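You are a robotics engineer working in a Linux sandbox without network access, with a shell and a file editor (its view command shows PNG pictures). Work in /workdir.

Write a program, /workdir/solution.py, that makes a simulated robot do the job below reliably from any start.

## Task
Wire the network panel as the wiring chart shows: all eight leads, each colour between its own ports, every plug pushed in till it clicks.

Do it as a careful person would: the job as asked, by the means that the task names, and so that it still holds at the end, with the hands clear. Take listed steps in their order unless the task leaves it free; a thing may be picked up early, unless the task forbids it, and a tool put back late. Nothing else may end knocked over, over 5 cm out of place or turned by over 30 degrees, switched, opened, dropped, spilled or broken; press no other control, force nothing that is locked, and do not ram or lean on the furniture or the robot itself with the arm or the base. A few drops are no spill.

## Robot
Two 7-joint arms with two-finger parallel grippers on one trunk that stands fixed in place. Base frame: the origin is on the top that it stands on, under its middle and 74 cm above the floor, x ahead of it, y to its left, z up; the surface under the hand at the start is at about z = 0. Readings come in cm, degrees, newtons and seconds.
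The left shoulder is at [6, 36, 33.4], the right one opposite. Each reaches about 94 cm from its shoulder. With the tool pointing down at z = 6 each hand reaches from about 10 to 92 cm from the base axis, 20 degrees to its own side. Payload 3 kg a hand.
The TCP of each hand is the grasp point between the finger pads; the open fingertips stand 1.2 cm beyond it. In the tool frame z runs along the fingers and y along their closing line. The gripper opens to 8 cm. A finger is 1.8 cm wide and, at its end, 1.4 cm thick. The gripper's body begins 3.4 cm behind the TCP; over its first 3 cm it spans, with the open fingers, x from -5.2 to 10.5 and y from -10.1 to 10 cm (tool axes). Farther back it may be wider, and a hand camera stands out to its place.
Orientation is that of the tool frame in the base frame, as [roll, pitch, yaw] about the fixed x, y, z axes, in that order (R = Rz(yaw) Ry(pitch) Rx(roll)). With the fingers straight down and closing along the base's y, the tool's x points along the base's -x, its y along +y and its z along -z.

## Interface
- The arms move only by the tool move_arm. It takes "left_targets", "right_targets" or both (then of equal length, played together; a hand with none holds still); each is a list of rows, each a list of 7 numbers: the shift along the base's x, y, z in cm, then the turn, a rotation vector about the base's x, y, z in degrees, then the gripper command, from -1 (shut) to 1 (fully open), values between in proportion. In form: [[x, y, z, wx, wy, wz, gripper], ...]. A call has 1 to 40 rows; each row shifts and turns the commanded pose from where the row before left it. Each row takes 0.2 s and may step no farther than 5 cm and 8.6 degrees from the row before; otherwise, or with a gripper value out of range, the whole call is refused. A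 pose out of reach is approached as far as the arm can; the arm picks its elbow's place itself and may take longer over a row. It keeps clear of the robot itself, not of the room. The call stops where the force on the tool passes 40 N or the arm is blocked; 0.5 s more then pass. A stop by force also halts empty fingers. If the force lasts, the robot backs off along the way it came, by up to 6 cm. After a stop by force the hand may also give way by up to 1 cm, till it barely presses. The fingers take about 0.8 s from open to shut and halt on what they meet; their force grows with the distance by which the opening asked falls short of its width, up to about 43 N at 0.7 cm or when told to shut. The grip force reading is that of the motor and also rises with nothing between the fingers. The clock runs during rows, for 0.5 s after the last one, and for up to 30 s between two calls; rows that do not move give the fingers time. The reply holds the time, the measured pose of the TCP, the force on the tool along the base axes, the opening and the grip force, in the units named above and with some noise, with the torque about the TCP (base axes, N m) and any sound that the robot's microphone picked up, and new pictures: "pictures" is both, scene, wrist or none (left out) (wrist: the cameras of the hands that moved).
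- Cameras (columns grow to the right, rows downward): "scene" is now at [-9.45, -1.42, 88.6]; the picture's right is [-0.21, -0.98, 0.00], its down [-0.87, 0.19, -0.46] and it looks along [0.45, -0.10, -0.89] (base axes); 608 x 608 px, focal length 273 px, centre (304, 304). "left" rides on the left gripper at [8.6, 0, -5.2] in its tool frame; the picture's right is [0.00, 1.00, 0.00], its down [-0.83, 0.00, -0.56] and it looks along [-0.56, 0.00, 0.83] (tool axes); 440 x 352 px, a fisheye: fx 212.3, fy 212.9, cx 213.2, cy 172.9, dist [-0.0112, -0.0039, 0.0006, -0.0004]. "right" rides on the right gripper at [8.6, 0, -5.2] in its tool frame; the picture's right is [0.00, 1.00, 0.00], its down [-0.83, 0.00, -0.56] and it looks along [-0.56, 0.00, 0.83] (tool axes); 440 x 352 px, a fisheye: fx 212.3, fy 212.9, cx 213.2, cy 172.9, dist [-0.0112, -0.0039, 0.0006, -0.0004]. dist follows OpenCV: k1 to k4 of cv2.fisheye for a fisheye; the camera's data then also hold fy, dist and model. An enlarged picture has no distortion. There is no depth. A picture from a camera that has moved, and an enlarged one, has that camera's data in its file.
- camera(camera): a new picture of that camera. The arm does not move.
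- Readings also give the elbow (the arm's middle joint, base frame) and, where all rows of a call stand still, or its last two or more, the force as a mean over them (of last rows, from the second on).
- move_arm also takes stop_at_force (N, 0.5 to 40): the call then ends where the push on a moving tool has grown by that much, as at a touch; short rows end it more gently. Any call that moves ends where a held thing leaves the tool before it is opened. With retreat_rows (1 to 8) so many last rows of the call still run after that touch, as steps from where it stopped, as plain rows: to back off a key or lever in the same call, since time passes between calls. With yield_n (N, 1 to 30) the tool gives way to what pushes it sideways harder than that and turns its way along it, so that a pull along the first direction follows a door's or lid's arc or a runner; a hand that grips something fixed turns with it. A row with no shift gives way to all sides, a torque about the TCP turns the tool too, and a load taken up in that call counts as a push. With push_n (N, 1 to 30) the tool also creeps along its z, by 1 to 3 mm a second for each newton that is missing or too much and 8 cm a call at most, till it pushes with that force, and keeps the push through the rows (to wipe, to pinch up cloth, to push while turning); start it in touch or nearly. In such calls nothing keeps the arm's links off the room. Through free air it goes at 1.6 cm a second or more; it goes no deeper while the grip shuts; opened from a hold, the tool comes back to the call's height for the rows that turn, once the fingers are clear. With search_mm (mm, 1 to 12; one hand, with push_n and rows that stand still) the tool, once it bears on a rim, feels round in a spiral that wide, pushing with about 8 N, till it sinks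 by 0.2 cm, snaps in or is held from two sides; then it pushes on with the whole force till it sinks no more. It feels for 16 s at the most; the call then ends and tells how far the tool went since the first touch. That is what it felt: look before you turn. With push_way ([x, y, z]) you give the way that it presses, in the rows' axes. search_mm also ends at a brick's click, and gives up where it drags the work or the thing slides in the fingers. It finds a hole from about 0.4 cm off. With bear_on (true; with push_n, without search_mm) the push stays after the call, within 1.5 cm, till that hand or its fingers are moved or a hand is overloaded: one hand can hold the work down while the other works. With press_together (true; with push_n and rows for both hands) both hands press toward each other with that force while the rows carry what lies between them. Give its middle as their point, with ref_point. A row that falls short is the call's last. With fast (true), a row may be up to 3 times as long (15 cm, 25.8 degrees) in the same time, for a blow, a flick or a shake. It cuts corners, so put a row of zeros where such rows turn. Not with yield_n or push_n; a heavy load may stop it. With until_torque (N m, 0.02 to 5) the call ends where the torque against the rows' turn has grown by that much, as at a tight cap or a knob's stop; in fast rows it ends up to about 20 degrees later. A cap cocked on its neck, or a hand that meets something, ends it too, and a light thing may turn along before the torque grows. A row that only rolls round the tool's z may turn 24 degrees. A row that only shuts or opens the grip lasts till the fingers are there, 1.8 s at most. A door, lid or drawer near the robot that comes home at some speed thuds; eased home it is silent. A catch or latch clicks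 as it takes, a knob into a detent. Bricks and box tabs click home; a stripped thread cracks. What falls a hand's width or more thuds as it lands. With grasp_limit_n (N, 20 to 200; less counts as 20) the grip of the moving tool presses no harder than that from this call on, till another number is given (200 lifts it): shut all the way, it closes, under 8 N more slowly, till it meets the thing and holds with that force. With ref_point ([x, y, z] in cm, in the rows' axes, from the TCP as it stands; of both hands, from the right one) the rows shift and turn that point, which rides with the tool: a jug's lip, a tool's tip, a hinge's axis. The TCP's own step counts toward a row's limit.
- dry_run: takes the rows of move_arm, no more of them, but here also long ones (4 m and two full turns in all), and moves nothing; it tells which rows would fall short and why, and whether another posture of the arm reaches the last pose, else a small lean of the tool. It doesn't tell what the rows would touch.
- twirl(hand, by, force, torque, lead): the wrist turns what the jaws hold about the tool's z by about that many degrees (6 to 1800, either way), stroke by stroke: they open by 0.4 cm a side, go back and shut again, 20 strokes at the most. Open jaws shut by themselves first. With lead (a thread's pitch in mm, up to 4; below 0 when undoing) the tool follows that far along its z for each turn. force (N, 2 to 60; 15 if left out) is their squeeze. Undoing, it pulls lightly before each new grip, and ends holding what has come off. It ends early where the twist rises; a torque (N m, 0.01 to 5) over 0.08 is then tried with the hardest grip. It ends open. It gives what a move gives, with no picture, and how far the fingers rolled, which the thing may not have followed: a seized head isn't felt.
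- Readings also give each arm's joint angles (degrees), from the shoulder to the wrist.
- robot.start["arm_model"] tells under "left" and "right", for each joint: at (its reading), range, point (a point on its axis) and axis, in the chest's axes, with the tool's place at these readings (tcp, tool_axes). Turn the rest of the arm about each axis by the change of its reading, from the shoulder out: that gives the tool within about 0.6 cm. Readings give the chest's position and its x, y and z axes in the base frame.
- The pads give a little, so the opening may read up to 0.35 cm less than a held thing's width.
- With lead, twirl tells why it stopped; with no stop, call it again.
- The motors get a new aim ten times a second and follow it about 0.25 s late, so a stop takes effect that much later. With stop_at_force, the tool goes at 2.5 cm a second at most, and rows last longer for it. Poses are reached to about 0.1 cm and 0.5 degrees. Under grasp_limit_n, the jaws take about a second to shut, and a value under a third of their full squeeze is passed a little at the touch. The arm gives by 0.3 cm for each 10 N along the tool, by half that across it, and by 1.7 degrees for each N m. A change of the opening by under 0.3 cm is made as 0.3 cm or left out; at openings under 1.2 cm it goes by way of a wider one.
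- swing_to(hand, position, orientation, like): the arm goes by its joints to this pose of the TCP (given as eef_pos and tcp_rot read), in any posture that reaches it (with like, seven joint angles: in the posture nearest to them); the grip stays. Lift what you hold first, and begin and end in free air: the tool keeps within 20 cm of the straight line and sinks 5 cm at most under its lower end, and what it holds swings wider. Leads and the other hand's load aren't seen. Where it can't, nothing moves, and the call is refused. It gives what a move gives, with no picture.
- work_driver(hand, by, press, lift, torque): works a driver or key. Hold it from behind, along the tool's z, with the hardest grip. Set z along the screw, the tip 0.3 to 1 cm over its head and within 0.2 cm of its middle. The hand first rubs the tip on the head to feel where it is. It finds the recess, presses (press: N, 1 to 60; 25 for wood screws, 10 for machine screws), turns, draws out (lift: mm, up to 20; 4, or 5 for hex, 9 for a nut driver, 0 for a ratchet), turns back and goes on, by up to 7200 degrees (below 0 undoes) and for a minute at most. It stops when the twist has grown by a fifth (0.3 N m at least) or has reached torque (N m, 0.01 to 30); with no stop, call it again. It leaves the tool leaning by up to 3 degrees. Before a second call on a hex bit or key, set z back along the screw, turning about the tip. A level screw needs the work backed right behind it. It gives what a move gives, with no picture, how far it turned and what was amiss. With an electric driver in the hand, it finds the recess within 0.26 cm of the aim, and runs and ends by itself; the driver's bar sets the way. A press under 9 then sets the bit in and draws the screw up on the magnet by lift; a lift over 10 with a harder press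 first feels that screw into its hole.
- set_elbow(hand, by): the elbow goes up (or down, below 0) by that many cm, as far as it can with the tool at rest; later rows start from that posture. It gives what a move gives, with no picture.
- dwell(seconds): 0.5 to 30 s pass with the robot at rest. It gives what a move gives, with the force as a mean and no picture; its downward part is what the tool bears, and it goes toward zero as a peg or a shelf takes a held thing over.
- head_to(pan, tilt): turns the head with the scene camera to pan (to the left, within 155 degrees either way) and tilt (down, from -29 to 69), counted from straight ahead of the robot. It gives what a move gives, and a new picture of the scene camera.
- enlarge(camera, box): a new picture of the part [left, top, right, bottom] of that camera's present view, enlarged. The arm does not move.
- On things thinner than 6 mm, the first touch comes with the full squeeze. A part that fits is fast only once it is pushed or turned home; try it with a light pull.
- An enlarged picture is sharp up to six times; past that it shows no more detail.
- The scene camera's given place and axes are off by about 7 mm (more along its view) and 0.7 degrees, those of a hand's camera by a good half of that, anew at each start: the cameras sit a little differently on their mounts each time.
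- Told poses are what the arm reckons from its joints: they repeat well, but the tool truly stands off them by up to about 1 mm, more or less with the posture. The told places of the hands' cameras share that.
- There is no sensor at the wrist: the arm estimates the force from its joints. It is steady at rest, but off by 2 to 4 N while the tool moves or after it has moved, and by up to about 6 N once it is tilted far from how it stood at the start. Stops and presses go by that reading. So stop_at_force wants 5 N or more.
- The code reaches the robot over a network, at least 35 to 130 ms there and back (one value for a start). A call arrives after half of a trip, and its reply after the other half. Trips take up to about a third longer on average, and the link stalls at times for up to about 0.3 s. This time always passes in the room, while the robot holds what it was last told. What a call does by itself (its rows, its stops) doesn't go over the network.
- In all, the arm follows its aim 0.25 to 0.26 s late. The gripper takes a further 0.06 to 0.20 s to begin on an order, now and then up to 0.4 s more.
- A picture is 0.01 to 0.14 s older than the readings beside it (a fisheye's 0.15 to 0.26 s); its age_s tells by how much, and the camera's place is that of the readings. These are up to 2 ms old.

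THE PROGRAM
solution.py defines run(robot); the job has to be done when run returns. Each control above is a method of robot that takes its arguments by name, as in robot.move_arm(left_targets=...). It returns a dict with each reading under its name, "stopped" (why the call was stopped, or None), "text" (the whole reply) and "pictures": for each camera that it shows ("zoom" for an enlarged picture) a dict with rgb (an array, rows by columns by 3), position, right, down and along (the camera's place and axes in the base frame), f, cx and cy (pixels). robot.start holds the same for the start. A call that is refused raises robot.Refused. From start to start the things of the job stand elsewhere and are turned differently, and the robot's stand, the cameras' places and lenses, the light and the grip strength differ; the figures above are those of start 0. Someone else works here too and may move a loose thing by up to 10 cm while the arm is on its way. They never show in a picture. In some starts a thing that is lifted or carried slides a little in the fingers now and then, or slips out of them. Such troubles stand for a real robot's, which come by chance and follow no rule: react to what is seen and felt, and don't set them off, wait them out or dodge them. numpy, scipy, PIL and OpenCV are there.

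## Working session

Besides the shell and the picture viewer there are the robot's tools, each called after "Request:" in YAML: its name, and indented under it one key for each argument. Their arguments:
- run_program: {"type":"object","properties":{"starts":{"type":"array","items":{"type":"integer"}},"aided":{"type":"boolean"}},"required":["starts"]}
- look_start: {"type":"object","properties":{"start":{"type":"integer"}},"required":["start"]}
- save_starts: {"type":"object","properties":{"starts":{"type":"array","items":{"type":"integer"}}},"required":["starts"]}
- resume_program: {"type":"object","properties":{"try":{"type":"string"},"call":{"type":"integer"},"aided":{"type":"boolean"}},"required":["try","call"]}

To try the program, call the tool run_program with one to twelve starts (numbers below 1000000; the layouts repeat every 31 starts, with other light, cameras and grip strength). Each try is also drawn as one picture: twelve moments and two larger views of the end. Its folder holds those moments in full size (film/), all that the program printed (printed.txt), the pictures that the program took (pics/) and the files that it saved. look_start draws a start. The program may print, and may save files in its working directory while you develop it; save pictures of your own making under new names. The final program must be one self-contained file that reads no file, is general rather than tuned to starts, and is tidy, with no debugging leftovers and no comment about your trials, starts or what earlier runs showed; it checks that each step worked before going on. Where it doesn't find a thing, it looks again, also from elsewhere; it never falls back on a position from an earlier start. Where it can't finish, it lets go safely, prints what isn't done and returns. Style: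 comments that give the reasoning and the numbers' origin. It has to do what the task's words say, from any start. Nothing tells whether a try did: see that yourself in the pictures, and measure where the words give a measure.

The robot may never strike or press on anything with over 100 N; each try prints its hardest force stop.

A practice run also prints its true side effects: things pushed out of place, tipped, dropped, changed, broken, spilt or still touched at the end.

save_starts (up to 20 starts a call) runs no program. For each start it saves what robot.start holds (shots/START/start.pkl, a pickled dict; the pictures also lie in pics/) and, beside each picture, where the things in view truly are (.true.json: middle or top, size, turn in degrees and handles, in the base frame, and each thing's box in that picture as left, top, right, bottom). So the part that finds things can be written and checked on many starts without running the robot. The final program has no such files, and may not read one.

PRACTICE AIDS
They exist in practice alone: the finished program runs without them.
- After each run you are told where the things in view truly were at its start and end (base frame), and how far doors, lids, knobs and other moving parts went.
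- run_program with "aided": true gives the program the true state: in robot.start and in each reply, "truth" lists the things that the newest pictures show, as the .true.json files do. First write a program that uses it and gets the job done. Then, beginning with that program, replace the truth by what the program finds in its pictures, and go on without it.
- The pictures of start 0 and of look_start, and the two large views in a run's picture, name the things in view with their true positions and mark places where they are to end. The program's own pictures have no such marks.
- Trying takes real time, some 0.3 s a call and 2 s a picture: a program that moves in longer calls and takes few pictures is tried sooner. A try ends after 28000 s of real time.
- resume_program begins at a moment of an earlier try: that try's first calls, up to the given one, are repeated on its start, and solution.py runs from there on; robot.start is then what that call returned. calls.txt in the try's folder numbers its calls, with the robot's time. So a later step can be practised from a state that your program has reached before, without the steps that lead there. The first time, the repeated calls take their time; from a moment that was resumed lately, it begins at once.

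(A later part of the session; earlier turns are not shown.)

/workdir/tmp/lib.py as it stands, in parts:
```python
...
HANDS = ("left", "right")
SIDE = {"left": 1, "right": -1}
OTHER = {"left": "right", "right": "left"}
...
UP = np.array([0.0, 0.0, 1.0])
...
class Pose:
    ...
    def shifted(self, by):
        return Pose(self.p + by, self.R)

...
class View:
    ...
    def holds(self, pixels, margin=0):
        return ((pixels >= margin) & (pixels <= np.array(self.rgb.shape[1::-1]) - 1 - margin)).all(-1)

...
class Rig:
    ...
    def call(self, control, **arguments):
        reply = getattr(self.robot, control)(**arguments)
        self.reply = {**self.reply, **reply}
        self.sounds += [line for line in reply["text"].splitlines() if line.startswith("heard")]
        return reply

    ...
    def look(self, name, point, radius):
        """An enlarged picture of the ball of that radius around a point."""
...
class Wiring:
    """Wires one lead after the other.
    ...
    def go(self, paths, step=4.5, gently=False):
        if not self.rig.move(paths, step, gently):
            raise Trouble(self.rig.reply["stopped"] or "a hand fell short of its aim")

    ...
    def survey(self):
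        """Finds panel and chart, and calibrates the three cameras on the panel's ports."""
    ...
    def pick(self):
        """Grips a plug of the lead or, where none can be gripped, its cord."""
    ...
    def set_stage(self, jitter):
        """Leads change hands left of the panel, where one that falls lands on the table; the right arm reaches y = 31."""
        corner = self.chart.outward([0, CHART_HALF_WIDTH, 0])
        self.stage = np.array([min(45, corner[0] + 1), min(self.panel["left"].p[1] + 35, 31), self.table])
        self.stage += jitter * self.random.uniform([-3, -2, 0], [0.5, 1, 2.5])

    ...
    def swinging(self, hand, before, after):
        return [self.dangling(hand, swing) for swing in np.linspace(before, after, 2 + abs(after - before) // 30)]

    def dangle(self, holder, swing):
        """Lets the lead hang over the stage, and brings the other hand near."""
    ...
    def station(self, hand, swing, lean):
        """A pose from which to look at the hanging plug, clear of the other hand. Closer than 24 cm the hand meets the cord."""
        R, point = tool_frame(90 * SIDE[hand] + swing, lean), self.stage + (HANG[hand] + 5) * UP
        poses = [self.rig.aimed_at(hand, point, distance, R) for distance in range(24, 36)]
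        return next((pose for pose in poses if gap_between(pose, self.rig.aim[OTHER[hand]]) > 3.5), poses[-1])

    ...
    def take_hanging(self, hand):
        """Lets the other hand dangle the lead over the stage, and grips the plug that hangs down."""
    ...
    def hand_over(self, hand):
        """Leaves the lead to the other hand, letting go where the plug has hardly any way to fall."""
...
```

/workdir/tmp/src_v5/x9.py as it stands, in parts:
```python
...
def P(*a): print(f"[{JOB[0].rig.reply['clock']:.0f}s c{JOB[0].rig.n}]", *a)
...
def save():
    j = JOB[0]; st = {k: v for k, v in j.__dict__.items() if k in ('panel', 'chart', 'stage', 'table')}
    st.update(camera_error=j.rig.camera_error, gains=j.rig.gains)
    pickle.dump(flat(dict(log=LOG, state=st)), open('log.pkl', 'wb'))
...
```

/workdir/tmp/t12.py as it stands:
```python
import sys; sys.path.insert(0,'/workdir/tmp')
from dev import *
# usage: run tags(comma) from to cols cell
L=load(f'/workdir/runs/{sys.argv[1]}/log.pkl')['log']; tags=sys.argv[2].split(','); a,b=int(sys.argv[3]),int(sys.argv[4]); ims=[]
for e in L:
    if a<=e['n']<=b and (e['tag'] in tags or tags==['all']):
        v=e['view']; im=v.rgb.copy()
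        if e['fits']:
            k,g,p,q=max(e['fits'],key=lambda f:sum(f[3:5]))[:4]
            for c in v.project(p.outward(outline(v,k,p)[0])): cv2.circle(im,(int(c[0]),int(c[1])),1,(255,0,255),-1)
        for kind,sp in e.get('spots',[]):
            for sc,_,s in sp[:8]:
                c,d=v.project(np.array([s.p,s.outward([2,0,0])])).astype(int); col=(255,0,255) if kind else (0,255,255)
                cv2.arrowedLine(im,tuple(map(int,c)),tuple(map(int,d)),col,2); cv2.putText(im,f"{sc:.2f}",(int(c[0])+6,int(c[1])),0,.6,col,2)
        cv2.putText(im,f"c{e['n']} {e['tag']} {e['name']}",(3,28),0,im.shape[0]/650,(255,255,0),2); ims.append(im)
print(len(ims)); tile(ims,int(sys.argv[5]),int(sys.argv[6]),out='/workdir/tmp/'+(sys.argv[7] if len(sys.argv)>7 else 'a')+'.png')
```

View /workdir/tmp/a.png

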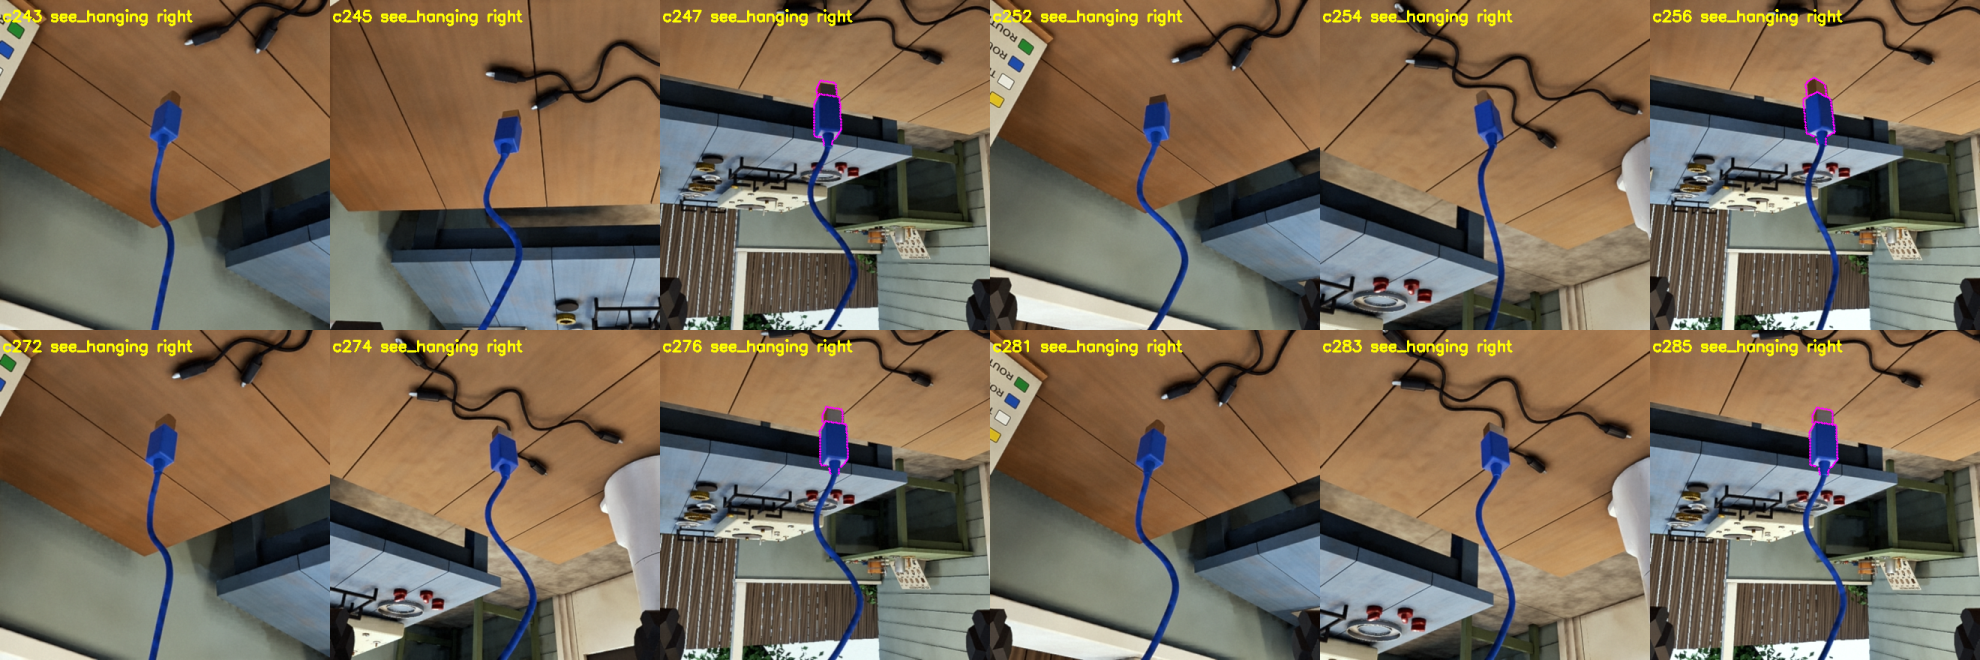

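```bash
cd /workdir; for d in runs/02[3-6]*; do grep -H -B2 -A3 " twist " $d/printed.txt | grep -E "hang|twist" | sed -e 's/runs.//' -e 's/.printed.txt.//' -e 's/\[(.*//' | cut -c1-110; done; echo; for d in runs/02[4-6]*; do python tmp/lg.py $(basename $d) 0 2000 | grep "across" | sed -e 's/\[(0[^]]*\]//g' | cut -c1-520 | sed "s/^/$(basename $d) /"; done
```

```text
023_start62[70s c46]  hang right [ 0.1 -0.8 17. ] ax[-1.  2.] hd-97 
023_start62[70s c46]  twist 0 > 0 cost 0.3 roll -16 entry 0 crowd 0.0 0.0
023_start62[97s c66]  hang left [-0.8  0.6  6.4] ax[ -5. -17.] hd-96 
023_start62[97s c66]  twist 0 > 0 cost 0.1 roll -0 entry 2 crowd 0.0 0.4
023_start62[121s c83]  hang right [ 0.1 -0.2 16.7] ax[ 6. 27.] hd-107 
023_start62[121s c83]  twist 0 > 0 cost 0.0 roll -0 entry 0 crowd 0.0 0.0
023_start62[198s c126]  hang left [ 0.1 -0.6  6.3] ax[-1. -5.] hd-85 
023_start62[198s c126]  twist 0 > 0 cost 0.6 roll -12 entry -2 crowd 0.0 0.8
023_start62[223s c143]  hang right [-0.1  0.3 16.5] ax[ 0. 12.] hd-83 
023_start62[223s c143]  twist 0 > 0 cost 0.3 roll 4 entry 2 crowd 0.0 0.7
023_start62[382s c275]  hang left [-5.7  0.7  8.7] ax[-25. -18.] hd22 
023_start62[382s c276]  twist -90 > -10 cost 17.6 roll -0 entry 0 crowd 0.0 0.0
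023_start62[395s c284]  hang left [-2.8 -2.5  7.5] ax[-10. -28.] hd-122 
023_start62[395s c285]  twist -10 > 10 cost 1.7 roll 0 entry 0 crowd 0.0 0.0
023_start62[406s c293]  hang left [-2.  -3.   7.2] ax[ -6. -30.] hd-112 
023_start62[484s c346]  hang left [-4.5 -2.1  9.3] ax[-25. -19.] hd-157 
023_start62[484s c347]  twist 0 > 70 cost 16.8 roll -0 entry 0 crowd 0.0 0.0
023_start62[496s c355]  hang left [-1.3 -2.6  8.5] ax[-10. -29.] hd-123 
023_start62[496s c356]  twist 70 > 90 cost 1.6 roll 0 entry 0 crowd 0.0 0.0
023_start62[507s c364]  hang left [-0.4 -2.5  8.4] ax[ -4. -30.] hd-111 
023_start62[534s c384]  hang right [ 0.7  1.1 17.6] ax[-2. 26.] hd12 
023_start62[534s c385]  twist 0 > 60 cost 5.0 roll 4 entry 0 crowd 0.0 0.0
023_start62[546s c393]  hang right [-0.7  0.5 17.7] ax[-9. 23.] hd-151 
023_start62[546s c393]  twist 60 > 60 cost 0.6 roll 0 entry 0 crowd 0.0 0.0
023_start62[556s c398] short take_hanging right [43.6 20.  27.2] [-0.5  4.4 -3.2] [ 19.   9. -41.] [-16 -26  1
023_start62[629s c459]  hang right [-4.7 -0.2 19.9] ax[-11.  26.] hd-140 
023_start62[629s c459]  twist 90 > 90 cost 0.1 roll 4 entry 0 crowd 0.0 0.0
023_start62[656s c476]  hang left [-3.7 -1.3  7.9] ax[-18. -18.] hd-142 
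023_start62[656s c477]  twist 0 > 90 cost 9.6 roll 0 entry -2 crowd 0.0 0.1
023_start62[667s c485]  hang left [-1.3 -1.6  7. ] ax[ -8. -25.] hd-110 
023_start62[667s c485]  twist 90 > 90 cost 0.3 roll 0 entry 0 crowd 0.0 0.0
023_start62[760s c551]  hang left [-5.   1.4 10.9] ax[-20.  15.] hd-55 
023_start62[760s c552]  twist -90 > 90 cost 3.8 roll -8 entry 2 crowd 1.0 1.1
023_start62[774s c560]  hang left [ 0.4 -2.   9.3] ax[-19. -17.] hd-152 
023_start62[774s c561]  twist 90 > -10 cost 14.2 roll -0 entry -2 crowd 0.0 0.2
023_start62[786s c569]  hang left [-3.1 -2.   9.8] ax[-25.   2.] hd-22 
023_start62[792s c571] short take_hanging left [41.6 23.6 12.5] [-3.4  3.5 -0.3] [-0. -0.  0.] [  3 -10  19 17
023_start62[816s c591]  hang left [-4.8  0.9 10.5] ax[-19.  16.] hd-57 
023_start62[816s c592]  twist -90 > 100 cost 3.9 roll -4 entry 2 crowd 1.0 1.1
023_start62[831s c600]  hang left [ 1.1 -1.6  9.2] ax[-18. -19.] hd-148 
023_start62[831s c601]  twist 100 > -10 cost 12.2 roll -0 entry -2 crowd 0.0 0.2
023_start62[844s c609]  hang left [-2.8 -2.   9.6] ax[-25.   3.] hd-21 
023_start62[852s c611] short take_hanging left [42.8 22.7 12.2] [ 0.3  0.7 -0.1] [ 0. -0. -0.] [101 -14 -93 16
023_start62[904s c641]  hang left [-0.8 -1.7 11.1] ax[-23.  25.] hd-148 
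023_start62[904s c642]  twist -90 > -10 cost 18.4 roll -4 entry 2 crowd 0.0 1.0
023_start62[916s c650]  hang left [ 1.1 -2.1 11.7] ax[-36.   0.] hd-103 
023_start62[916s c650]  twist -10 > -10 cost 3.0 roll -4 entry 0 crowd 0.9 0.9
023_start62[941s c667]  hang right [-1.4  1.8 18.3] ax[ 15. -12.] hd-46 
023_start62[941s c668]  twist 0 > -70 cost 9.5 roll 4 entry 2 crowd 1.0 1.0
023_start62[955s c676]  hang right [ 0.7  1.  18.5] ax[ 11. -15.] hd-56 
023_start62[955s c677]  twist -70 > -100 cost 5.3 roll -4 entry 2 crowd 0.8 1.0
023_start62[967s c685]  hang right [ 1.6  0.3 18.6] ax[ 10. -17.] hd-66 
023_start62[971s c687] short take_hanging right [44.8 27.  22.8] [-1.7 -1.5 -0.1] [-0.  0.  0.] [ 10 -40  -2 1
023_start62[991s c699]  hang right [-1.1  1.2 18.3] ax[ 17. -13.] hd-45 
023_start62[991s c700]  twist 0 > -80 cost 9.7 roll 0 entry 2 crowd 0.9 0.9
023_start62[1004s c708]  hang right [ 1.   0.8 18.4] ax[ 10. -16.] hd-61 
023_start62[1004s c709]  twist -80 > -100 cost 3.8 roll -0 entry 2 crowd 0.8 0.9
023_start62[1016s c717]  hang right [ 1.   0.8 18.4] ax[ 10. -16.] hd-61 
023_start62[1020s c719] short take_hanging right [45.3 28.5 20.9] [-0.8 -3.1 -0.1] [0. 0. 0.] [ 12 -37  -5 158
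023_start62[1040s c731]  hang right [-0.9  1.4 18.4] ax[ 16. -12.] hd-47 
023_start62[1040s c732]  twist 0 > -70 cost 9.2 roll -4 entry 2 crowd 0.8 0.9
023_start62[1053s c740]  hang right [ 0.7  1.  18.6] ax[ 11. -16.] hd-58 
023_start62[1053s c741]  twist -70 > -100 cost 4.8 roll 4 entry 2 crowd 0.9 0.9
023_start62[1066s c749]  hang right [ 1.5  0.3 18.7] ax[  9. -16.] hd-66 
023_start62[1069s c751] short take_hanging right [45.1 27.1 20.8] [-1.6 -1.8 -0.1] [-0. -0.  0.] [ 12 -38  -4 
023_start62[1134s c795]  hang right [ 0.4  0.1 16.1] ax[-1.  3.] hd-87 
023_start62[1134s c795]  twist 0 > 0 cost 0.5 roll 12 entry 2 crowd 0.0 0.8
023_start62[1159s c812]  hang left [ 0.6 -0.3  6.5] ax[  1. -20.] hd-111 
023_start62[1159s c812]  twist 0 > 0 cost 0.2 roll -0 entry -2 crowd 0.0 0.2
023_start62[1226s c855]  hang left [ 0.5 -0.5  6.2] ax[ 0. -4.] hd-85 
023_start62[1226s c855]  twist 0 > 0 cost 0.5 roll 16 entry 2 crowd 0.0 0.4
023_start62[1251s c872]  hang right [-0.   0.2 16.7] ax[-3.  9.] hd-80 
023_start62[1251s c872]  twist 0 > 0 cost 0.4 roll -12 entry -2 crowd 0.0 0.5
023_start63[73s c45]  hang right [-0.  -1.  15.8] ax[-2.  2.] hd-90 
023_start63[73s c45]  twist 0 > 0 cost 0.4 roll -16 entry -2 crowd 0.0 0.2
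023_start63[97s c62]  hang left [-0.3  0.9  6.6] ax[-5. -6.] hd-100 
023_start63[97s c62]  twist 0 > 0 cost 0.4 roll 12 entry 2 crowd 0.0 0.6
023_start63[166s c104]  hang left [-1.5 -0.9  4.8] ax[-10. -10.] hd-56 
023_start63[166s c104]  twist 0 > 0 cost 0.1 roll 4 entry 2 crowd 0.0 0.2
023_start63[192s c121]  hang right [-2.  -0.3 14.9] ax[-5. 16.] hd-124 
023_start63[192s c121]  twist 0 > 0 cost 0.2 roll -4 entry -2 crowd 0.0 0.3
023_start63[264s c162]  hang right [-0.2 -0.5 16.2] ax[-2.  2.] hd-96 
023_start63[264s c162]  twist 0 > 0 cost 0.5 roll -16 entry -2 crowd 0.0 0.4
023_start63[289s c179]  hang left [-0.7 -0.   6.3] ax[-4. -9.] hd-96 
023_start63[289s c179]  twist 0 > 0 cost 0.4 roll 8 entry 2 crowd 0.0 0.7
023_start63[359s c222]  hang left [0.  0.1 6.3] ax[-2. -3.] hd-87 
023_start63[359s c222]  twist 0 > 0 cost 0.5 roll 16 entry 2 crowd 0.0 0.5
023_start63[385s c239]  hang right [-1.7 -1.  16.9] ax[-7.  5.] hd-44 
023_start63[385s c239]  twist 90 > 90 cost 0.3 roll -12 entry 0 crowd 0.0 0.0
023_start63[452s c280]  hang right [-0.4 -0.4 16.1] ax[-2.  2.] hd3 
023_start63[452s c280]  twist 0 > 0 cost 0.4 roll -16 entry -2 crowd 0.0 0.1
023_start63[478s c297]  hang left [-0.9 -0.4  6.8] ax[-7. -7.] hd-20 
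023_start63[478s c297]  twist 0 > 0 cost 0.2 roll 8 entry 2 crowd 0.0 0.4
023_start63[554s c340]  hang right [-0.4 -0.6 16.9] ax[ 3. -2.] hd-2 
023_start63[554s c340]  twist 0 > 0 cost 0.3 roll 12 entry 2 crowd 0.0 0.2
023_start63[581s c357]  hang left [0.  0.3 6.7] ax[-1. -3.] hd-9 
023_start63[581s c357]  twist 0 > 0 cost 0.9 roll 16 entry 2 crowd 0.2 0.6
023_start63[651s c401]  hang left [ 2.6 -0.7  5.5] ax[ 3. -7.] hd19 
023_start63[651s c401]  twist 0 > 0 cost 0.4 roll 12 entry 2 crowd 0.0 0.5
023_start63[677s c418]  hang right [-0.1  0.9 16.8] ax[11. 15.] hd-3 
023_start63[677s c418]  twist 0 > 0 cost 0.0 roll -0 entry 0 crowd 0.0 0.0
023_start63[837s c536]  hang left [-1.4 -0.3  6.2] ax[-7.  1.] hd9 
023_start63[837s c536]  twist 0 > 0 cost 1.4 roll 16 entry 0 crowd 0.5 0.5
023_start63[869s c557]  hang right [-1.5  0.9 16.4] ax[-5. 12.] hd-2 
023_start63[869s c557]  twist 0 > 0 cost 0.2 roll -8 entry -2 crowd 0.0 0.2
023_start63[895s c574]  hang left [-1.   0.5  6.9] ax[ -3. -19.] hd3 
023_start63[895s c574]  twist 0 > 0 cost 0.4 roll 12 entry 2 crowd 0.1 0.2
023_start66[72s c45]  hang right [-0.  -1.2 16.2] ax[-1.  2.] hd-93 
023_start66[72s c45]  twist 0 > 0 cost 0.4 roll -12 entry -2 crowd 0.0 0.5
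023_start66[96s c62]  hang left [-0.4  0.4  6.6] ax[-4. -7.] hd-101 
023_start66[96s c62]  twist 0 > 0 cost 0.4 roll 12 entry 2 crowd 0.0 0.5
023_start66[165s c105]  hang left [ 0.7 -0.   6.2] ax[ 0. -2.] hd-87 
023_start66[165s c105]  twist 0 > 0 cost 0.5 roll 16 entry 2 crowd 0.0 0.6
023_start66[190s c122]  hang right [-0.4  0.2 16.3] ax[-3. 10.] hd-83 
023_start66[190s c122]  twist 0 > 0 cost 0.4 roll -4 entry -2 crowd 0.0 0.8
023_start66[260s c163]  hang right [-0.  -0.5 16.1] ax[-2.  2.] hd-92 
023_start66[260s c163]  twist 0 > 0 cost 0.4 roll -16 entry -2 crowd 0.0 0.4
023_start66[285s c180]  hang left [-0.2  0.9  6.4] ax[-3. -6.] hd-99 
023_start66[285s c180]  twist 0 > 0 cost 0.4 roll 8 entry 2 crowd 0.0 0.7
023_start66[311s c200]  hang left [-0.5  0.4  6.1] ax[-3. -7.] hd-99 
023_start66[311s c200]  twist 0 > 0 cost 0.5 roll 16 entry 2 crowd 0.0 0.4
023_start66[385s c244]  hang left [-0.1  0.   7.1] ax[-2. -3.] hd-88 
023_start66[385s c244]  twist 0 > 0 cost 0.5 roll 16 entry 2 crowd 0.0 0.5
023_start66[408s c258] short see_hanging right [51.4 18.4 32.6] [-9.8 -0.8 -1.4] [  2.   1. -61.] [ -51  -47  
023_start66[411s c261]  hang right [-0.2 -0.9 17. ] ax[-3. 17.] hd-82 
023_start66[411s c261]  twist 0 > 0 cost 0.1 roll 0 entry -2 crowd 0.0 0.3
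023_start66[482s c302]  hang right [-0.3 -0.5 16.3] ax[-4.  1.] hd1 
023_start66[482s c302]  twist 0 > 0 cost 0.4 roll -16 entry -2 crowd 0.0 0.3
023_start66[502s c314] short see_hanging left [43.5 35.6 23. ] [ 0.3  0.7 -1.7] [-3. -1. -2.] [  26  -21  -35 
023_start66[507s c319]  hang left [-0.7  0.6  6.5] ax[-4. -7.] hd1 
023_start66[507s c319]  twist 0 > 0 cost 0.3 roll 8 entry 2 crowd 0.0 0.4
023_start66[535s c340]  hang left [-0.6  0.2  6.4] ax[-4. -7.] hd-20 
023_start66[535s c340]  twist 0 > 0 cost 0.3 roll 8 entry 2 crowd 0.0 0.4
023_start66[562s c361]  hang left [-0.7 -0.4  6.2] ax[-4. -9.] hd17 
023_start66[562s c361]  twist 0 > 0 cost 0.2 roll 8 entry 2 crowd 0.0 0.4
023_start66[640s c405]  hang right [-0.1 -1.  16.2] ax[-3.  0.] hd15 
023_start66[640s c405]  twist 0 > 0 cost 0.4 roll -12 entry -2 crowd 0.0 0.5
023_start66[667s c422]  hang left [-1.1  0.3  6.9] ax[-8. -5.] hd-2 
023_start66[667s c422]  twist 0 > 0 cost 0.2 roll 8 entry 2 crowd 0.0 0.3
023_start66[693s c442]  hang left [-0.9  0.1  6.8] ax[-8. -6.] hd2 
023_start66[693s c442]  twist 0 > 0 cost 0.2 roll 8 entry 2 crowd 0.0 0.4
023_start66[719s c462]  hang left [-0.9  0.1  6.8] ax[-8. -6.] hd-19 
023_start66[719s c462]  twist 0 > 0 cost 0.2 roll 8 entry 2 crowd 0.0 0.4
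023_start66[795s c505]  hang left [0.3 0.8 6.3] ax[-1. -1.] hd-4 
023_start66[795s c505]  twist 0 > 0 cost 0.5 roll 16 entry 2 crowd 0.0 0.3
023_start66[821s c522]  hang right [-0.9  0.1 16.6] ax[-8.  6.] hd3 
023_start66[821s c522]  twist 0 > 0 cost 0.2 roll -8 entry -2 crowd 0.0 0.4
023_start66[897s c564]  hang left [ 0.1 -0.1  6.9] ax[-1. -1.] hd0 
023_start66[897s c564]  twist 0 > 0 cost 0.5 roll 16 entry 2 crowd 0.0 0.3
023_start66[905s c569] short take_hanging left [45.  33.2 25.9] [  0.2  -6.7 -15.1] [-18.  12.  37.] [  55    
023_start66[925s c583]  hang right [-0.8 -0.4 17.2] ax[-12.  13.] hd-6 
023_start66[925s c583]  twist 0 > 0 cost 0.1 roll -8 entry 0 crowd 0.0 0.0
023_start68[83s c52]  hang right [-0.  -0.8 16.3] ax[-2.  2.] hd-94 
023_start68[83s c52]  twist 0 > 0 cost 0.4 roll -12 entry -2 crowd 0.0 0.5
023_start68[108s c69]  hang left [-0.6 -0.3  6.3] ax[-5. -9.] hd-99 
023_start68[108s c69]  twist 0 > 0 cost 0.5 roll 12 entry 2 crowd 0.0 0.7
023_start68[176s c112]  hang left [-0.1 -0.2  6.2] ax[-2. -3.] hd-90 
023_start68[176s c112]  twist 0 > 0 cost 0.5 roll 16 entry 2 crowd 0.0 0.6
023_start68[203s c129]  hang right [-0.4  0.1 16.5] ax[-2. 10.] hd-82 
023_start68[203s c129]  twist 0 > 0 cost 0.4 roll -4 entry -2 crowd 0.0 0.8
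023_start68[273s c171]  hang right [ 0.  -0.4 14.8] ax[-2.  1.] hd-95 
023_start68[273s c171]  twist 0 > 0 cost 0.4 roll -12 entry -2 crowd 0.0 0.5
023_start68[297s c188]  hang left [-2.1  0.8  5.9] ax[-8. -3.] hd-137 
023_start68[297s c188]  twist -90 > -90 cost 0.2 roll 8 entry 2 crowd 0.0 0.3
023_start68[365s c232]  hang left [0.7 0.3 6.3] ax[ 0. -2.] hd-88 
023_start68[365s c232]  twist 0 > 0 cost 0.5 roll 16 entry 2 crowd 0.0 0.5
023_start68[390s c249]  hang right [-0.3  0.5 16.5] ax[-3.  9.] hd-80 
023_start68[390s c249]  twist 0 > 0 cost 0.4 roll -8 entry -2 crowd 0.0 0.7
023_start68[461s c291]  hang right [-0.2 -0.4 16.1] ax[-3.  1.] hd29 
023_start68[461s c291]  twist 0 > 0 cost 0.4 roll -16 entry 0 crowd 0.0 0.0
023_start68[486s c308]  hang left [-1.5 -0.5  6.8] ax[-8. -8.] hd12 
023_start68[486s c308]  twist 0 > 0 cost 0.2 roll 8 entry 2 crowd 0.0 0.3
023_start68[564s c358]  hang right [-0.2 -0.3 16.1] ax[-3.  1.] hd23 
023_start68[564s c358]  twist 0 > 0 cost 0.4 roll -16 entry 0 crowd 0.0 0.0
023_start68[589s c375]  hang left [-1.3 -0.4  6.8] ax[-8. -8.] hd11 
023_start68[589s c375]  twist 0 > 0 cost 0.2 roll 8 entry 2 crowd 0.0 0.3
023_start68[660s c417]  hang left [0.2 0.  6. ] ax[-1. -2.] hd-0 
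023_start68[660s c417]  twist 0 > 0 cost 0.5 roll 16 entry 2 crowd 0.0 0.2
023_start68[686s c434]  hang right [-0.8  0.6 16.7] ax[-8.  7.] hd21 
023_start68[686s c434]  twist 0 > 0 cost 0.2 roll -8 entry -2 crowd 0.0 0.4
023_start68[758s c484]  hang left [ 0.2 -0.   6. ] ax[-0. -2.] hd4 
023_start68[758s c484]  twist 0 > 0 cost 0.5 roll 16 entry 2 crowd 0.0 0.3
023_start68[784s c501]  hang right [-0.8  0.4 16.7] ax[-8.  6.] hd-13 
023_start68[784s c501]  twist 0 > 0 cost 0.2 roll -8 entry -2 crowd 0.0 0.3
024_start75[200s c121] short see_hanging right [37.1 14.1 32.6] [ 0.8 -0.6 -1. ] [ 1. -1.  4.] [ -41  -46   48
024_start75[205s c126]  hang right [ 2.4  0.7 15.6] ax[ 2. 17.] hd-39 
024_start75[205s c127]  twist 0 > -80 cost 4.2
024_start75[214s c130] short see_hanging right [37.1 14.1 32.6] [ 1.  -0.4 -0.4] [ 2. -0.  6.] [ -30  -48   43
024_start75[218s c135]  hang right [ 3.9 -0.9 15.8] ax[ 8. 16.] hd-66 
024_start75[243s c150] short see_hanging right [34.6 14.1 34.2] [ 0.8 -0.7 -1. ] [ 2. -1.  5.] [-36 -49  43 14
024_start75[248s c155]  hang right [ 1.5  1.3 15.2] ax[ 3. 19.] hd-36 
024_start75[248s c156]  twist 0 > -100 cost 4.2
024_start75[257s c159] short see_hanging right [34.6 14.1 34.2] [ 0.5 -0.2 -0.2] [1. 0. 3.] [ -22  -52   37  1
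024_start75[262s c164]  hang right [ 4.1 -1.2 15.8] ax[10. 17.] hd-64 
024_start75[349s c218]  hang left [-5.8  0.4  9.7] ax[-28. -30.] hd-98 
024_start75[349s c219]  twist -90 > -60 cost 1.5
024_start75[361s c227]  hang left [-5.3 -0.7  8.9] ax[-22. -34.] hd-86 
024_start75[564s c360]  hang left [-3.  -2.   7.4] ax[ 14. -30.] hd-16 
024_start75[564s c361]  twist 0 > -20 cost 1.3
024_start75[575s c369]  hang left [-3.  -2.1  7.4] ax[ 14. -30.] hd-16 
024_start75[575s c370]  twist -20 > -40 cost 1.3
024_start75[587s c378]  hang left [-3.  -2.1  7.4] ax[ 14. -30.] hd-16 
024_start75[740s c465]  hang right [-1.5  1.5 16.4] ax[-3. 32.] hd-22 
024_start75[740s c466]  twist 0 > -100 cost 4.1
024_start75[754s c474]  hang right [ 1.4  0.1 16.6] ax[13. 29.] hd-54 
024_start75[788s c495]  hang right [-1.3  2.3 16.8] ax[-3. 35.] hd-17 
024_start75[788s c496]  twist 0 > -100 cost 4.1
024_start75[802s c504]  hang right [ 2.1  0.4 16.9] ax[11. 32.] hd-42 
024_start75[830s c524]  hang right [-1.2  2.1 16.8] ax[-2. 34.] hd-16 
024_start75[830s c525]  twist 0 > -100 cost 4.1
024_start75[844s c533]  hang right [ 2.   0.4 16.9] ax[11. 32.] hd-41 
024_start75[873s c553]  hang right [-1.1  1.6 16.8] ax[-3. 33.] hd-16 
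024_start75[873s c554]  twist 0 > -100 cost 4.1
024_start75[887s c562]  hang right [ 2.2  0.4 16.9] ax[11. 32.] hd-40 
024_start76[274s c180]  hang left [-2.1 -3.1  8. ] ax[-28. -20.] hd-139 
024_start76[274s c181]  twist -90 > -20 cost 5.1
024_start76[294s c196]  hang left [ 1.3 -4.1  8.1] ax[-14. -31.] hd-108 
025_start106[264s c159] short see_hanging right [37.1 14.2 32.6] [ 1.1 -0.9 -1.5] [ 2. -1.  7.] [ -47  -51   5
025_start106[269s c164]  hang right [ 2.5  1.  15.7] ax[ 0. 17.] hd-37 
025_start106[269s c165]  twist 0 > -45 cost 4.2
025_start106[277s c168] short see_hanging right [37.1 14.2 32.6] [ 1.6 -0.7 -0.6] [ 3. -0.  8.] [ -40  -40   4
025_start106[281s c173]  hang right [ 2.1 -0.5 15.6] ax[12. 13.] hd-85 
025_start106[543s c327]  hang left [ 1.1 -1.1  7.1] ax[-14. -10.] hd-115 
025_start106[543s c328]  twist 0 > 15 cost 1.7
025_start106[554s c336]  hang left [ 1.1 -1.   7.2] ax[-14. -10.] hd-115 
026_start98[388s c244] short see_hanging right [51.4 23.4 32.6] [-9.8 -3.4  3. ] [ -0.  -0. -43.] [-13 -35  16
026_start98[390s c247]  hang right [-0.2  0.2 16.4] ax[-2. 10.] hd-82 
026_start98[390s c248]  twist 60 > -30 cost 4.5
026_start98[405s c256]  hang right [-0.2  0.1 16.2] ax[3. 8.] hd-115 
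026_start98[436s c276]  hang right [-0.4 -0.4 16.4] ax[-2.  7.] hd-81 
026_start98[436s c277]  twist 60 > -30 cost 4.5
026_start98[451s c285]  hang right [-0.3 -0.5 16.4] ax[-2.  7.] hd-82 
026_start98[479s c305]  hang right [-0.4 -0.6 16.4] ax[-2.  7.] hd-83 
026_start98[479s c306]  twist 60 > -30 cost 4.5
026_start98[494s c314]  hang right [-0.4 -0.6 16.3] ax[-2.  6.] hd-82 
026_start98[522s c334]  hang right [-0.3 -0.4 16.3] ax[-1.  7.] hd-82 
026_start98[522s c335]  twist 60 > -30 cost 4.5
026_start98[537s c343]  hang right [-0.3 -0.5 16.3] ax[-2.  7.] hd-81 

024_start75 152s == LOCK HUB LAN L lan 0 | == ROUTER LAN 2 R lan 0 | c98 gripped R lan lean 0 skew 0 [48.7 -48.2 1.5] 1.4  | c108 hang L [2. 0.2 5.7] ax[7. -5.] hd-113  | plan c0.8 hd68 roll-8 gap13  | gL(0.59,-2.46) 0.84 | c121 the arm would meet the other arm; short by 1.4 cm and 5.0 de | short see_hanging R [37.1 14.1 32.6] | c126 hang R [2.4 0.7 15.6] ax[2. 17.] hd-39  | twist 0 > -80 cost 4.2 | c130 the arm would meet the other arm; short by 1.2 cm and 6.0 de | short see_hanging R [37.1 14.1 32.6] | c135 hang R [3.9 -0.9 
024_start75 623s == LOCK HUB LAN L lan 0 | == ROUTER LAN 2 R lan 0 | c408 gripped R None lean 0 skew 0 [40.6 -52.7 1.6] 1.79  | laid out | c422 gripped R None lean 0 skew 0 [43.6 -47.6 1.4] 1.83  | laid out | c436 gripped R lan lean 0 skew 0 [53.2 -61.5 1.5] 1.44  | c447 hang L [3.3 -3.5 7.9] ax[-9. -24.] hd-34  | plan c0.4 hd143 roll0 gap8  | gL(0.09,-2.13) 0.84 | c465 hang R [-1.5 1.5 16.4] ax[-3. 32.] hd-22  | twist 0 > -100 cost 4.1 | c474 hang R [1.4 0.1 16.6] ax[13. 29.] hd-54  | plan c1.1 hd-144 roll0 gap9 rise1 UNFIT l
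024_start76 145s == LOCK HUB LAN L lan 0 | == ROUTER LAN 2 R lan 0 | c98 gripped R lan lean 0 skew 0 [46.1 -46.2 1.5] 1.4  | no reach <genexpr> {'R': [38.0, -47.0, 42.0]} | c109 hang L [-0.1 -0.2 6.2] ax[-1. -3.] hd-85  | plan c0.6 hd96 roll-12 gap12  | gL(0.31,-2.24) 0.8 | c127 hang R [-0.1 0.1 16.4] ax[2. 12.] hd-85  | plan c0.3 hd-87 roll4 gap11  | gR(0.25,-1.76) 0.84 | c135 the arm would meet the other arm; short by 2.5 cm and 0.0 de | short carry_to_port L [23.2 -33.5 10.8] | short carry_to_port R [25.3 -48.4 16.3] | c135
024_start76 495s == ROUTER LAN 1 L lan 0 | == DOORBELL LAN R lan 0 | c344 gripped R None lean 0 skew 0 [41.7 -41.4 1.3] 0.22 [(1.0, 0.0), (0.99, 0.0)] | laid out | c359 gripped R lan across lean 0 skew 0 [55.3 -57.2 1.6] 1.21  | c369 hang L [-0.4 -0.6 7.2] ax[-1. -6.] hd-99  | plan c0.5 hd79 roll16 gap11  | gL(0.25,-1.96) 0.8 | c387 hang R [-1.3 -0.2 16.6] ax[-2. 4.] hd-121  | plan c0.8 hd-121 roll-12 gap9  | gR(-0.07,-1.85) 0.86 | gL(0.33,-1.94) 0.85 | port [-0.08 0.08] | p20 d1.24 t0 SNAP[0.13 0.04] | c401 the arm would meet
025_start106 448s == ROUTER LAN 1 L lan 0 | == DOORBELL LAN R lan across -90 | c288 gripped R None lean 0 skew 0 [39.8 -37.5 1.2] 0.26 [(1.0, 0.0), (1.0, 0.0)] | laid out | c302 gripped R None lean 0 skew 0 [45.4 -57.7 1.4] 1.79  | laid out | c316 gripped R lan lean 0 skew 0 [55. -62.2 1.4] 1.44  | c327 hang L [1.1 -1.1 7.1] ax[-14. -10.] hd-115  | twist 0 > 15 cost 1.7 | c336 hang L [1.1 -1. 7.2] ax[-14. -10.] hd-115  | plan c1.6 hd60 roll12 gap13  | gL(-0.29,-1.69) 0.87 | c361 hang R [-1. -0.3 16.9] ax[-8. 14.] hd-42  | plan 
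026_start100 341s == ROUTER LAN 1 L lan 0 | == DOORBELL LAN R lan across -90 | c226 gripped R lan lean 0 skew 0 [46.7 -37.8 1.6] 1.4  | no reach <genexpr> {'R': [39.0, -38.0, 42.0]}  | c237 hang L [1. 0.1 6.4] ax[0. -3.] hd-85  | plan c0.6 hd94 roll20 gap13  | gL(0.17,-2.03) 0.83 | c255 hang R [-0.1 -0.4 16.3] ax[-9. 1.] hd-22  | plan c0.2 hd-112 roll-12 gap6  | gR(-0.07,-1.64) 0.84 | gL(0.11,-2.04) 0.86 | port [-0.1 0.03] | p20 d1.23 t-0 SNAP[-0.03 -0.05] | gR(-0.05,-1.64) 0.84 | port [0. 0.12] | p20 d1.27 t-0 SNAP[0.05 0.] | 
026_start98 334s == ROUTER LAN 1 L lan 0 | == DOORBELL LAN R lan across -90 | c218 gripped R lan lean 0 skew 0 [54.8 -23.2 1.6] 1.4  | c229 hang L [0.5 0.3 6.4] ax[0. -2.] hd-88  | plan c0.6 hd91 roll20 gap13  | gL(0.29,-2.18) 0.81 | c244 the arm would meet the other arm; short by 1.7 cm and 7.0 de | short see_hanging R [51.4 23.4 32.6] | c247 hang R [-0.2 0.2 16.4] ax[-2. 10.] hd-82  | twist 60 > -30 cost 4.5 | c256 hang R [-0.2 0.1 16.2] ax[3. 8.] hd-115  | plan c4.6 hd-114 roll0 gap12 UNFIT lan -42 | c261 !! the plug could 
```

```bash
cd /workdir; cat > src/x7.py <<'EOF'


def run(robot):
    j = Wiring(robot); rig = j.rig
    try:
        j.survey()
        j.colour, j.failed = 'blue', []
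        j.ports = {'left': 'ROUTER LAN 1', 'right': 'DOORBELL LAN'}
        j.seats = {h: ('lan', 0) for h in HANDS}
        j.set_stage(0)
        j.pick()
        (h, _), = j.holds.items()
        j.take_hanging(OTHER[h]); j.hand_over(h)
        holder = OTHER[h]
        j.dangle(holder, 0)
        j.go({h: [j.station(h, 0, 42).shifted([0, 6 * SIDE[h], 3])]})
        def show(tag):
            rig.look('scene', j.stage + 26 * UP, 18)
            rig.look(h, j.stage + 26 * UP, 18)
            T = [t for t in rig.reply.get('truth', []) if 'blue' in str(t)]
            P(tag, [{k: v for k, v in t.items() if k != 'box'} for t in T])
        rig.call('dwell', seconds=2); show('start')
        at = 0
        for sw in (60, -30, 60):
            j.go({holder: j.swinging(holder, at, sw)}, step=2, gently=True); at = sw
            show(f'swing {sw}')
            rig.call('dwell', seconds=4); show('  waited')
            p = rig.aim[holder]
            j.go({holder: [p.shifted(2 * UP), p]})
            rig.call('dwell', seconds=2); show('  jiggled')
            rig.call('dwell', seconds=4)
    except Exception: traceback.print_exc(file=sys.stdout)
    save()
EOF
./mk src/x7.py
```

```text
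(no output)
```

Request:
run_program:
  starts: [98]
  aided: true

```text
start 98: the program ran to its end; ended at 149 s after 94 calls; force stops 0; side effects: np blue lead a is still touched; picture: runs/027_start98/film.png
truly, at the start (base frame, cm): yellow network lead middle [36.3, 29.9, 0.6]; yellow network plug middle [24.1, 32.0, 0.7], turned -99.0 degrees; yellow network plug middle [48.6, 28.1, 0.7], turned -99.0 degrees; white usb lead middle [45.1, 32.4, 0.2]; white usb plug middle [33.1, 30.5, 0.5], turned -81.0 degrees; white usb plug middle [57.2, 34.3, 0.5], turned -81.0 degrees; black power lead middle [32.1, 37.8, 0.7]; black power plug middle [20.5, 33.7, 0.6], turned 107.0 degrees; black power plug middle [42.8, 43.3, 0.6], turned 122.0 degrees; black power lead middle [35.2, 42.3, 0.2]; black power plug middle [23.1, 44.4, 0.6], turned -97.0 degrees; black power plug middle [47.2, 39.6, 0.6], turned -104.0 degrees; blue network lead middle [42.9, -23.7, 0.2]; blue network plug middle [30.5, -24.0, 0.7], turned -89.0 degrees; blue network plug middle [55.2, -23.4, 0.7], turned -89.0 degrees; green network lead middle [32.6, -26.3, 0.2]
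truly, at the end (base frame, cm): yellow network lead middle [36.3, 29.9, 0.6]; yellow network plug middle [24.1, 32.0, 0.7], turned -99.0 degrees; yellow network plug middle [48.6, 28.1, 0.7], turned -99.0 degrees; white usb lead middle [45.1, 32.4, 0.2]; white usb plug middle [33.1, 30.5, 0.5], turned -81.0 degrees; white usb plug middle [57.2, 34.3, 0.5], turned -81.0 degrees; black power lead middle [32.1, 37.8, 0.7]; black power plug middle [20.5, 33.7, 0.6], turned 107.0 degrees; black power plug middle [42.8, 43.3, 0.6], turned 122.0 degrees; black power lead middle [35.2, 42.3, 0.2]; black power plug middle [23.1, 44.4, 0.6], turned -97.0 degrees; black power plug middle [47.2, 39.6, 0.6], turned -104.0 degrees; blue network lead middle [44.6, 31.0, 30.2]; blue network plug middle [40.2, 33.9, 36.0], turned -120.0 degrees; blue network plug middle [44.9, 30.7, 17.5], turned -114.0 degrees; green network lead middle [32.6, -26.3, 0.2]
38.3]}, {'name': 'blue network plug', 'centre': [44.8, 30.6, 17.6], 'size': [1.5, 1.3, 4.8], 'yaw': -113.0, 'tilt': 9, 'foot_top_z': [15.1, 20.0]}]
[123s c78]   waited [{'name': 'blue network lead', 'centre': [45.3, 31.3, 30.3], 'corners': [[43.7, 29.8, 27.8], [46.9, 30.7, 33.8], [47.1, 34.7, 37.7], [47.1, 34.7, 37.7]], 'top_z': 38.6}, {'name': 'blue network plug', 'centre': [47.8, 35.9, 36.0], 'size': [1.5, 1.3, 4.8], 'yaw': 150.0, 'tilt': 39, 'foot_top_z': [33.7, 38.3]}, {'name': 'blue network plug', 'centre': [44.8, 30.6, 17.6], 'size': [1.5, 1.3, 4.8], 'yaw': -113.0, 'tilt': 9, 'foot_top_z': [15.1, 20.0]}]
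[127s c82]   jiggled [{'name': 'blue network lead', 'centre': [45.0, 31.4, 30.3], 'corners': [[43.2, 31.6, 27.7], [46.0, 30.0, 33.3], [47.1, 34.7, 37.6], [47.1, 34.7, 37.6]], 'top_z': 38.5}, {'name': 'blue network plug', 'centre': [47.8, 35.9, 35.9], 'size': [1.5, 1.3, 4.8], 'yaw': 150.0, 'tilt': 39, 'foot_top_z': [33.6, 38.2]}, {'name': 'blue network plug', 'centre': [44.6, 31.0, 17.5], 'size': [1.5, 1.3, 4.8], 'yaw': 157.0, 'tilt': 8, 'foot_top_z': [15.0, 20.0]}]
[136s c86] swing 60 [{'name': 'blue network lead', 'centre': [44.3, 30.8, 30.2], 'corners': [[41.4, 33.2, 37.6], [45.7, 30.7, 22.6], [46.2, 31.0, 33.3], [41.4, 33.2, 37.6]], 'top_z': 38.5}, {'name': 'blue network plug', 'centre': [40.2, 33.9, 35.9], 'size': [1.5, 1.3, 4.8], 'yaw': -120.0, 'tilt': 39, 'foot_top_z': [33.6, 38.2]}, {'name': 'blue network plug', 'centre': [44.6, 31.0, 17.5], 'size': [1.5, 1.3, 4.8], 'yaw': 157.0, 'tilt': 8, 'foot_top_z': [15.0, 20.0]}]
[141s c89]   waited [{'name': 'blue network lead', 'centre': [44.3, 30.8, 30.2], 'corners': [[41.4, 33.2, 37.6], [45.7, 30.7, 22.6], [46.2, 31.0, 33.3], [41.4, 33.2, 37.6]], 'top_z': 38.5}, {'name': 'blue network plug', 'centre': [40.2, 33.9, 35.9], 'size': [1.5, 1.3, 4.8], 'yaw': -120.0, 'tilt': 39, 'foot_top_z': [33.6, 38.2]}, {'name': 'blue network plug', 'centre': [44.6, 31.0, 17.5], 'size': [1.5, 1.3, 4.8], 'yaw': 157.0, 'tilt': 8, 'foot_top_z': [15.0, 20.0]}]
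[144s c93]   jiggled [{'name': 'blue network lead', 'centre': [44.6, 31.0, 30.2], 'corners': [[41.3, 33.2, 37.7], [44.3, 29.3, 27.7], [45.9, 32.1, 33.3], [41.3, 33.2, 37.7]], 'top_z': 38.5}, {'name': 'blue network plug', 'centre': [40.2, 33.9, 36.0], 'size': [1.5, 1.3, 4.8], 'yaw': -120.0, 'tilt': 39, 'foot_top_z': [33.7, 38.3]}, {'name': 'blue network plug', 'centre': [44.9, 30.7, 17.5], 'size': [1.5, 1.3, 4.8], 'yaw': -114.0, 'tilt': 8, 'foot_top_z': [15.0, 20.0]}]
```

```bash
cd /workdir; grep -oE "^\[[0-9]+s c[0-9]+\] +(start|swing -?[0-9]+|waited|jiggled)|'yaw': [-0-9.]+" runs/027_start98/printed.txt | paste - - - ; python tmp/t12.py 027_start98 show 0 80 6 330
```

```text
[98s c61] start	'yaw': -180.0	'yaw': -172.0
[102s c64] swing 60	'yaw': -120.0	'yaw': -172.0
[106s c67]   waited	'yaw': -120.0	'yaw': -172.0
[110s c71]   jiggled	'yaw': -120.0	'yaw': -113.0
[119s c75] swing -30	'yaw': 150.0	'yaw': -113.0
[123s c78]   waited	'yaw': 150.0	'yaw': -113.0
[127s c82]   jiggled	'yaw': 150.0	'yaw': 157.0
[136s c86] swing 60	'yaw': -120.0	'yaw': 157.0
[141s c89]   waited	'yaw': -120.0	'yaw': 157.0
[144s c93]   jiggled	'yaw': -120.0	'yaw': -114.0
12
```

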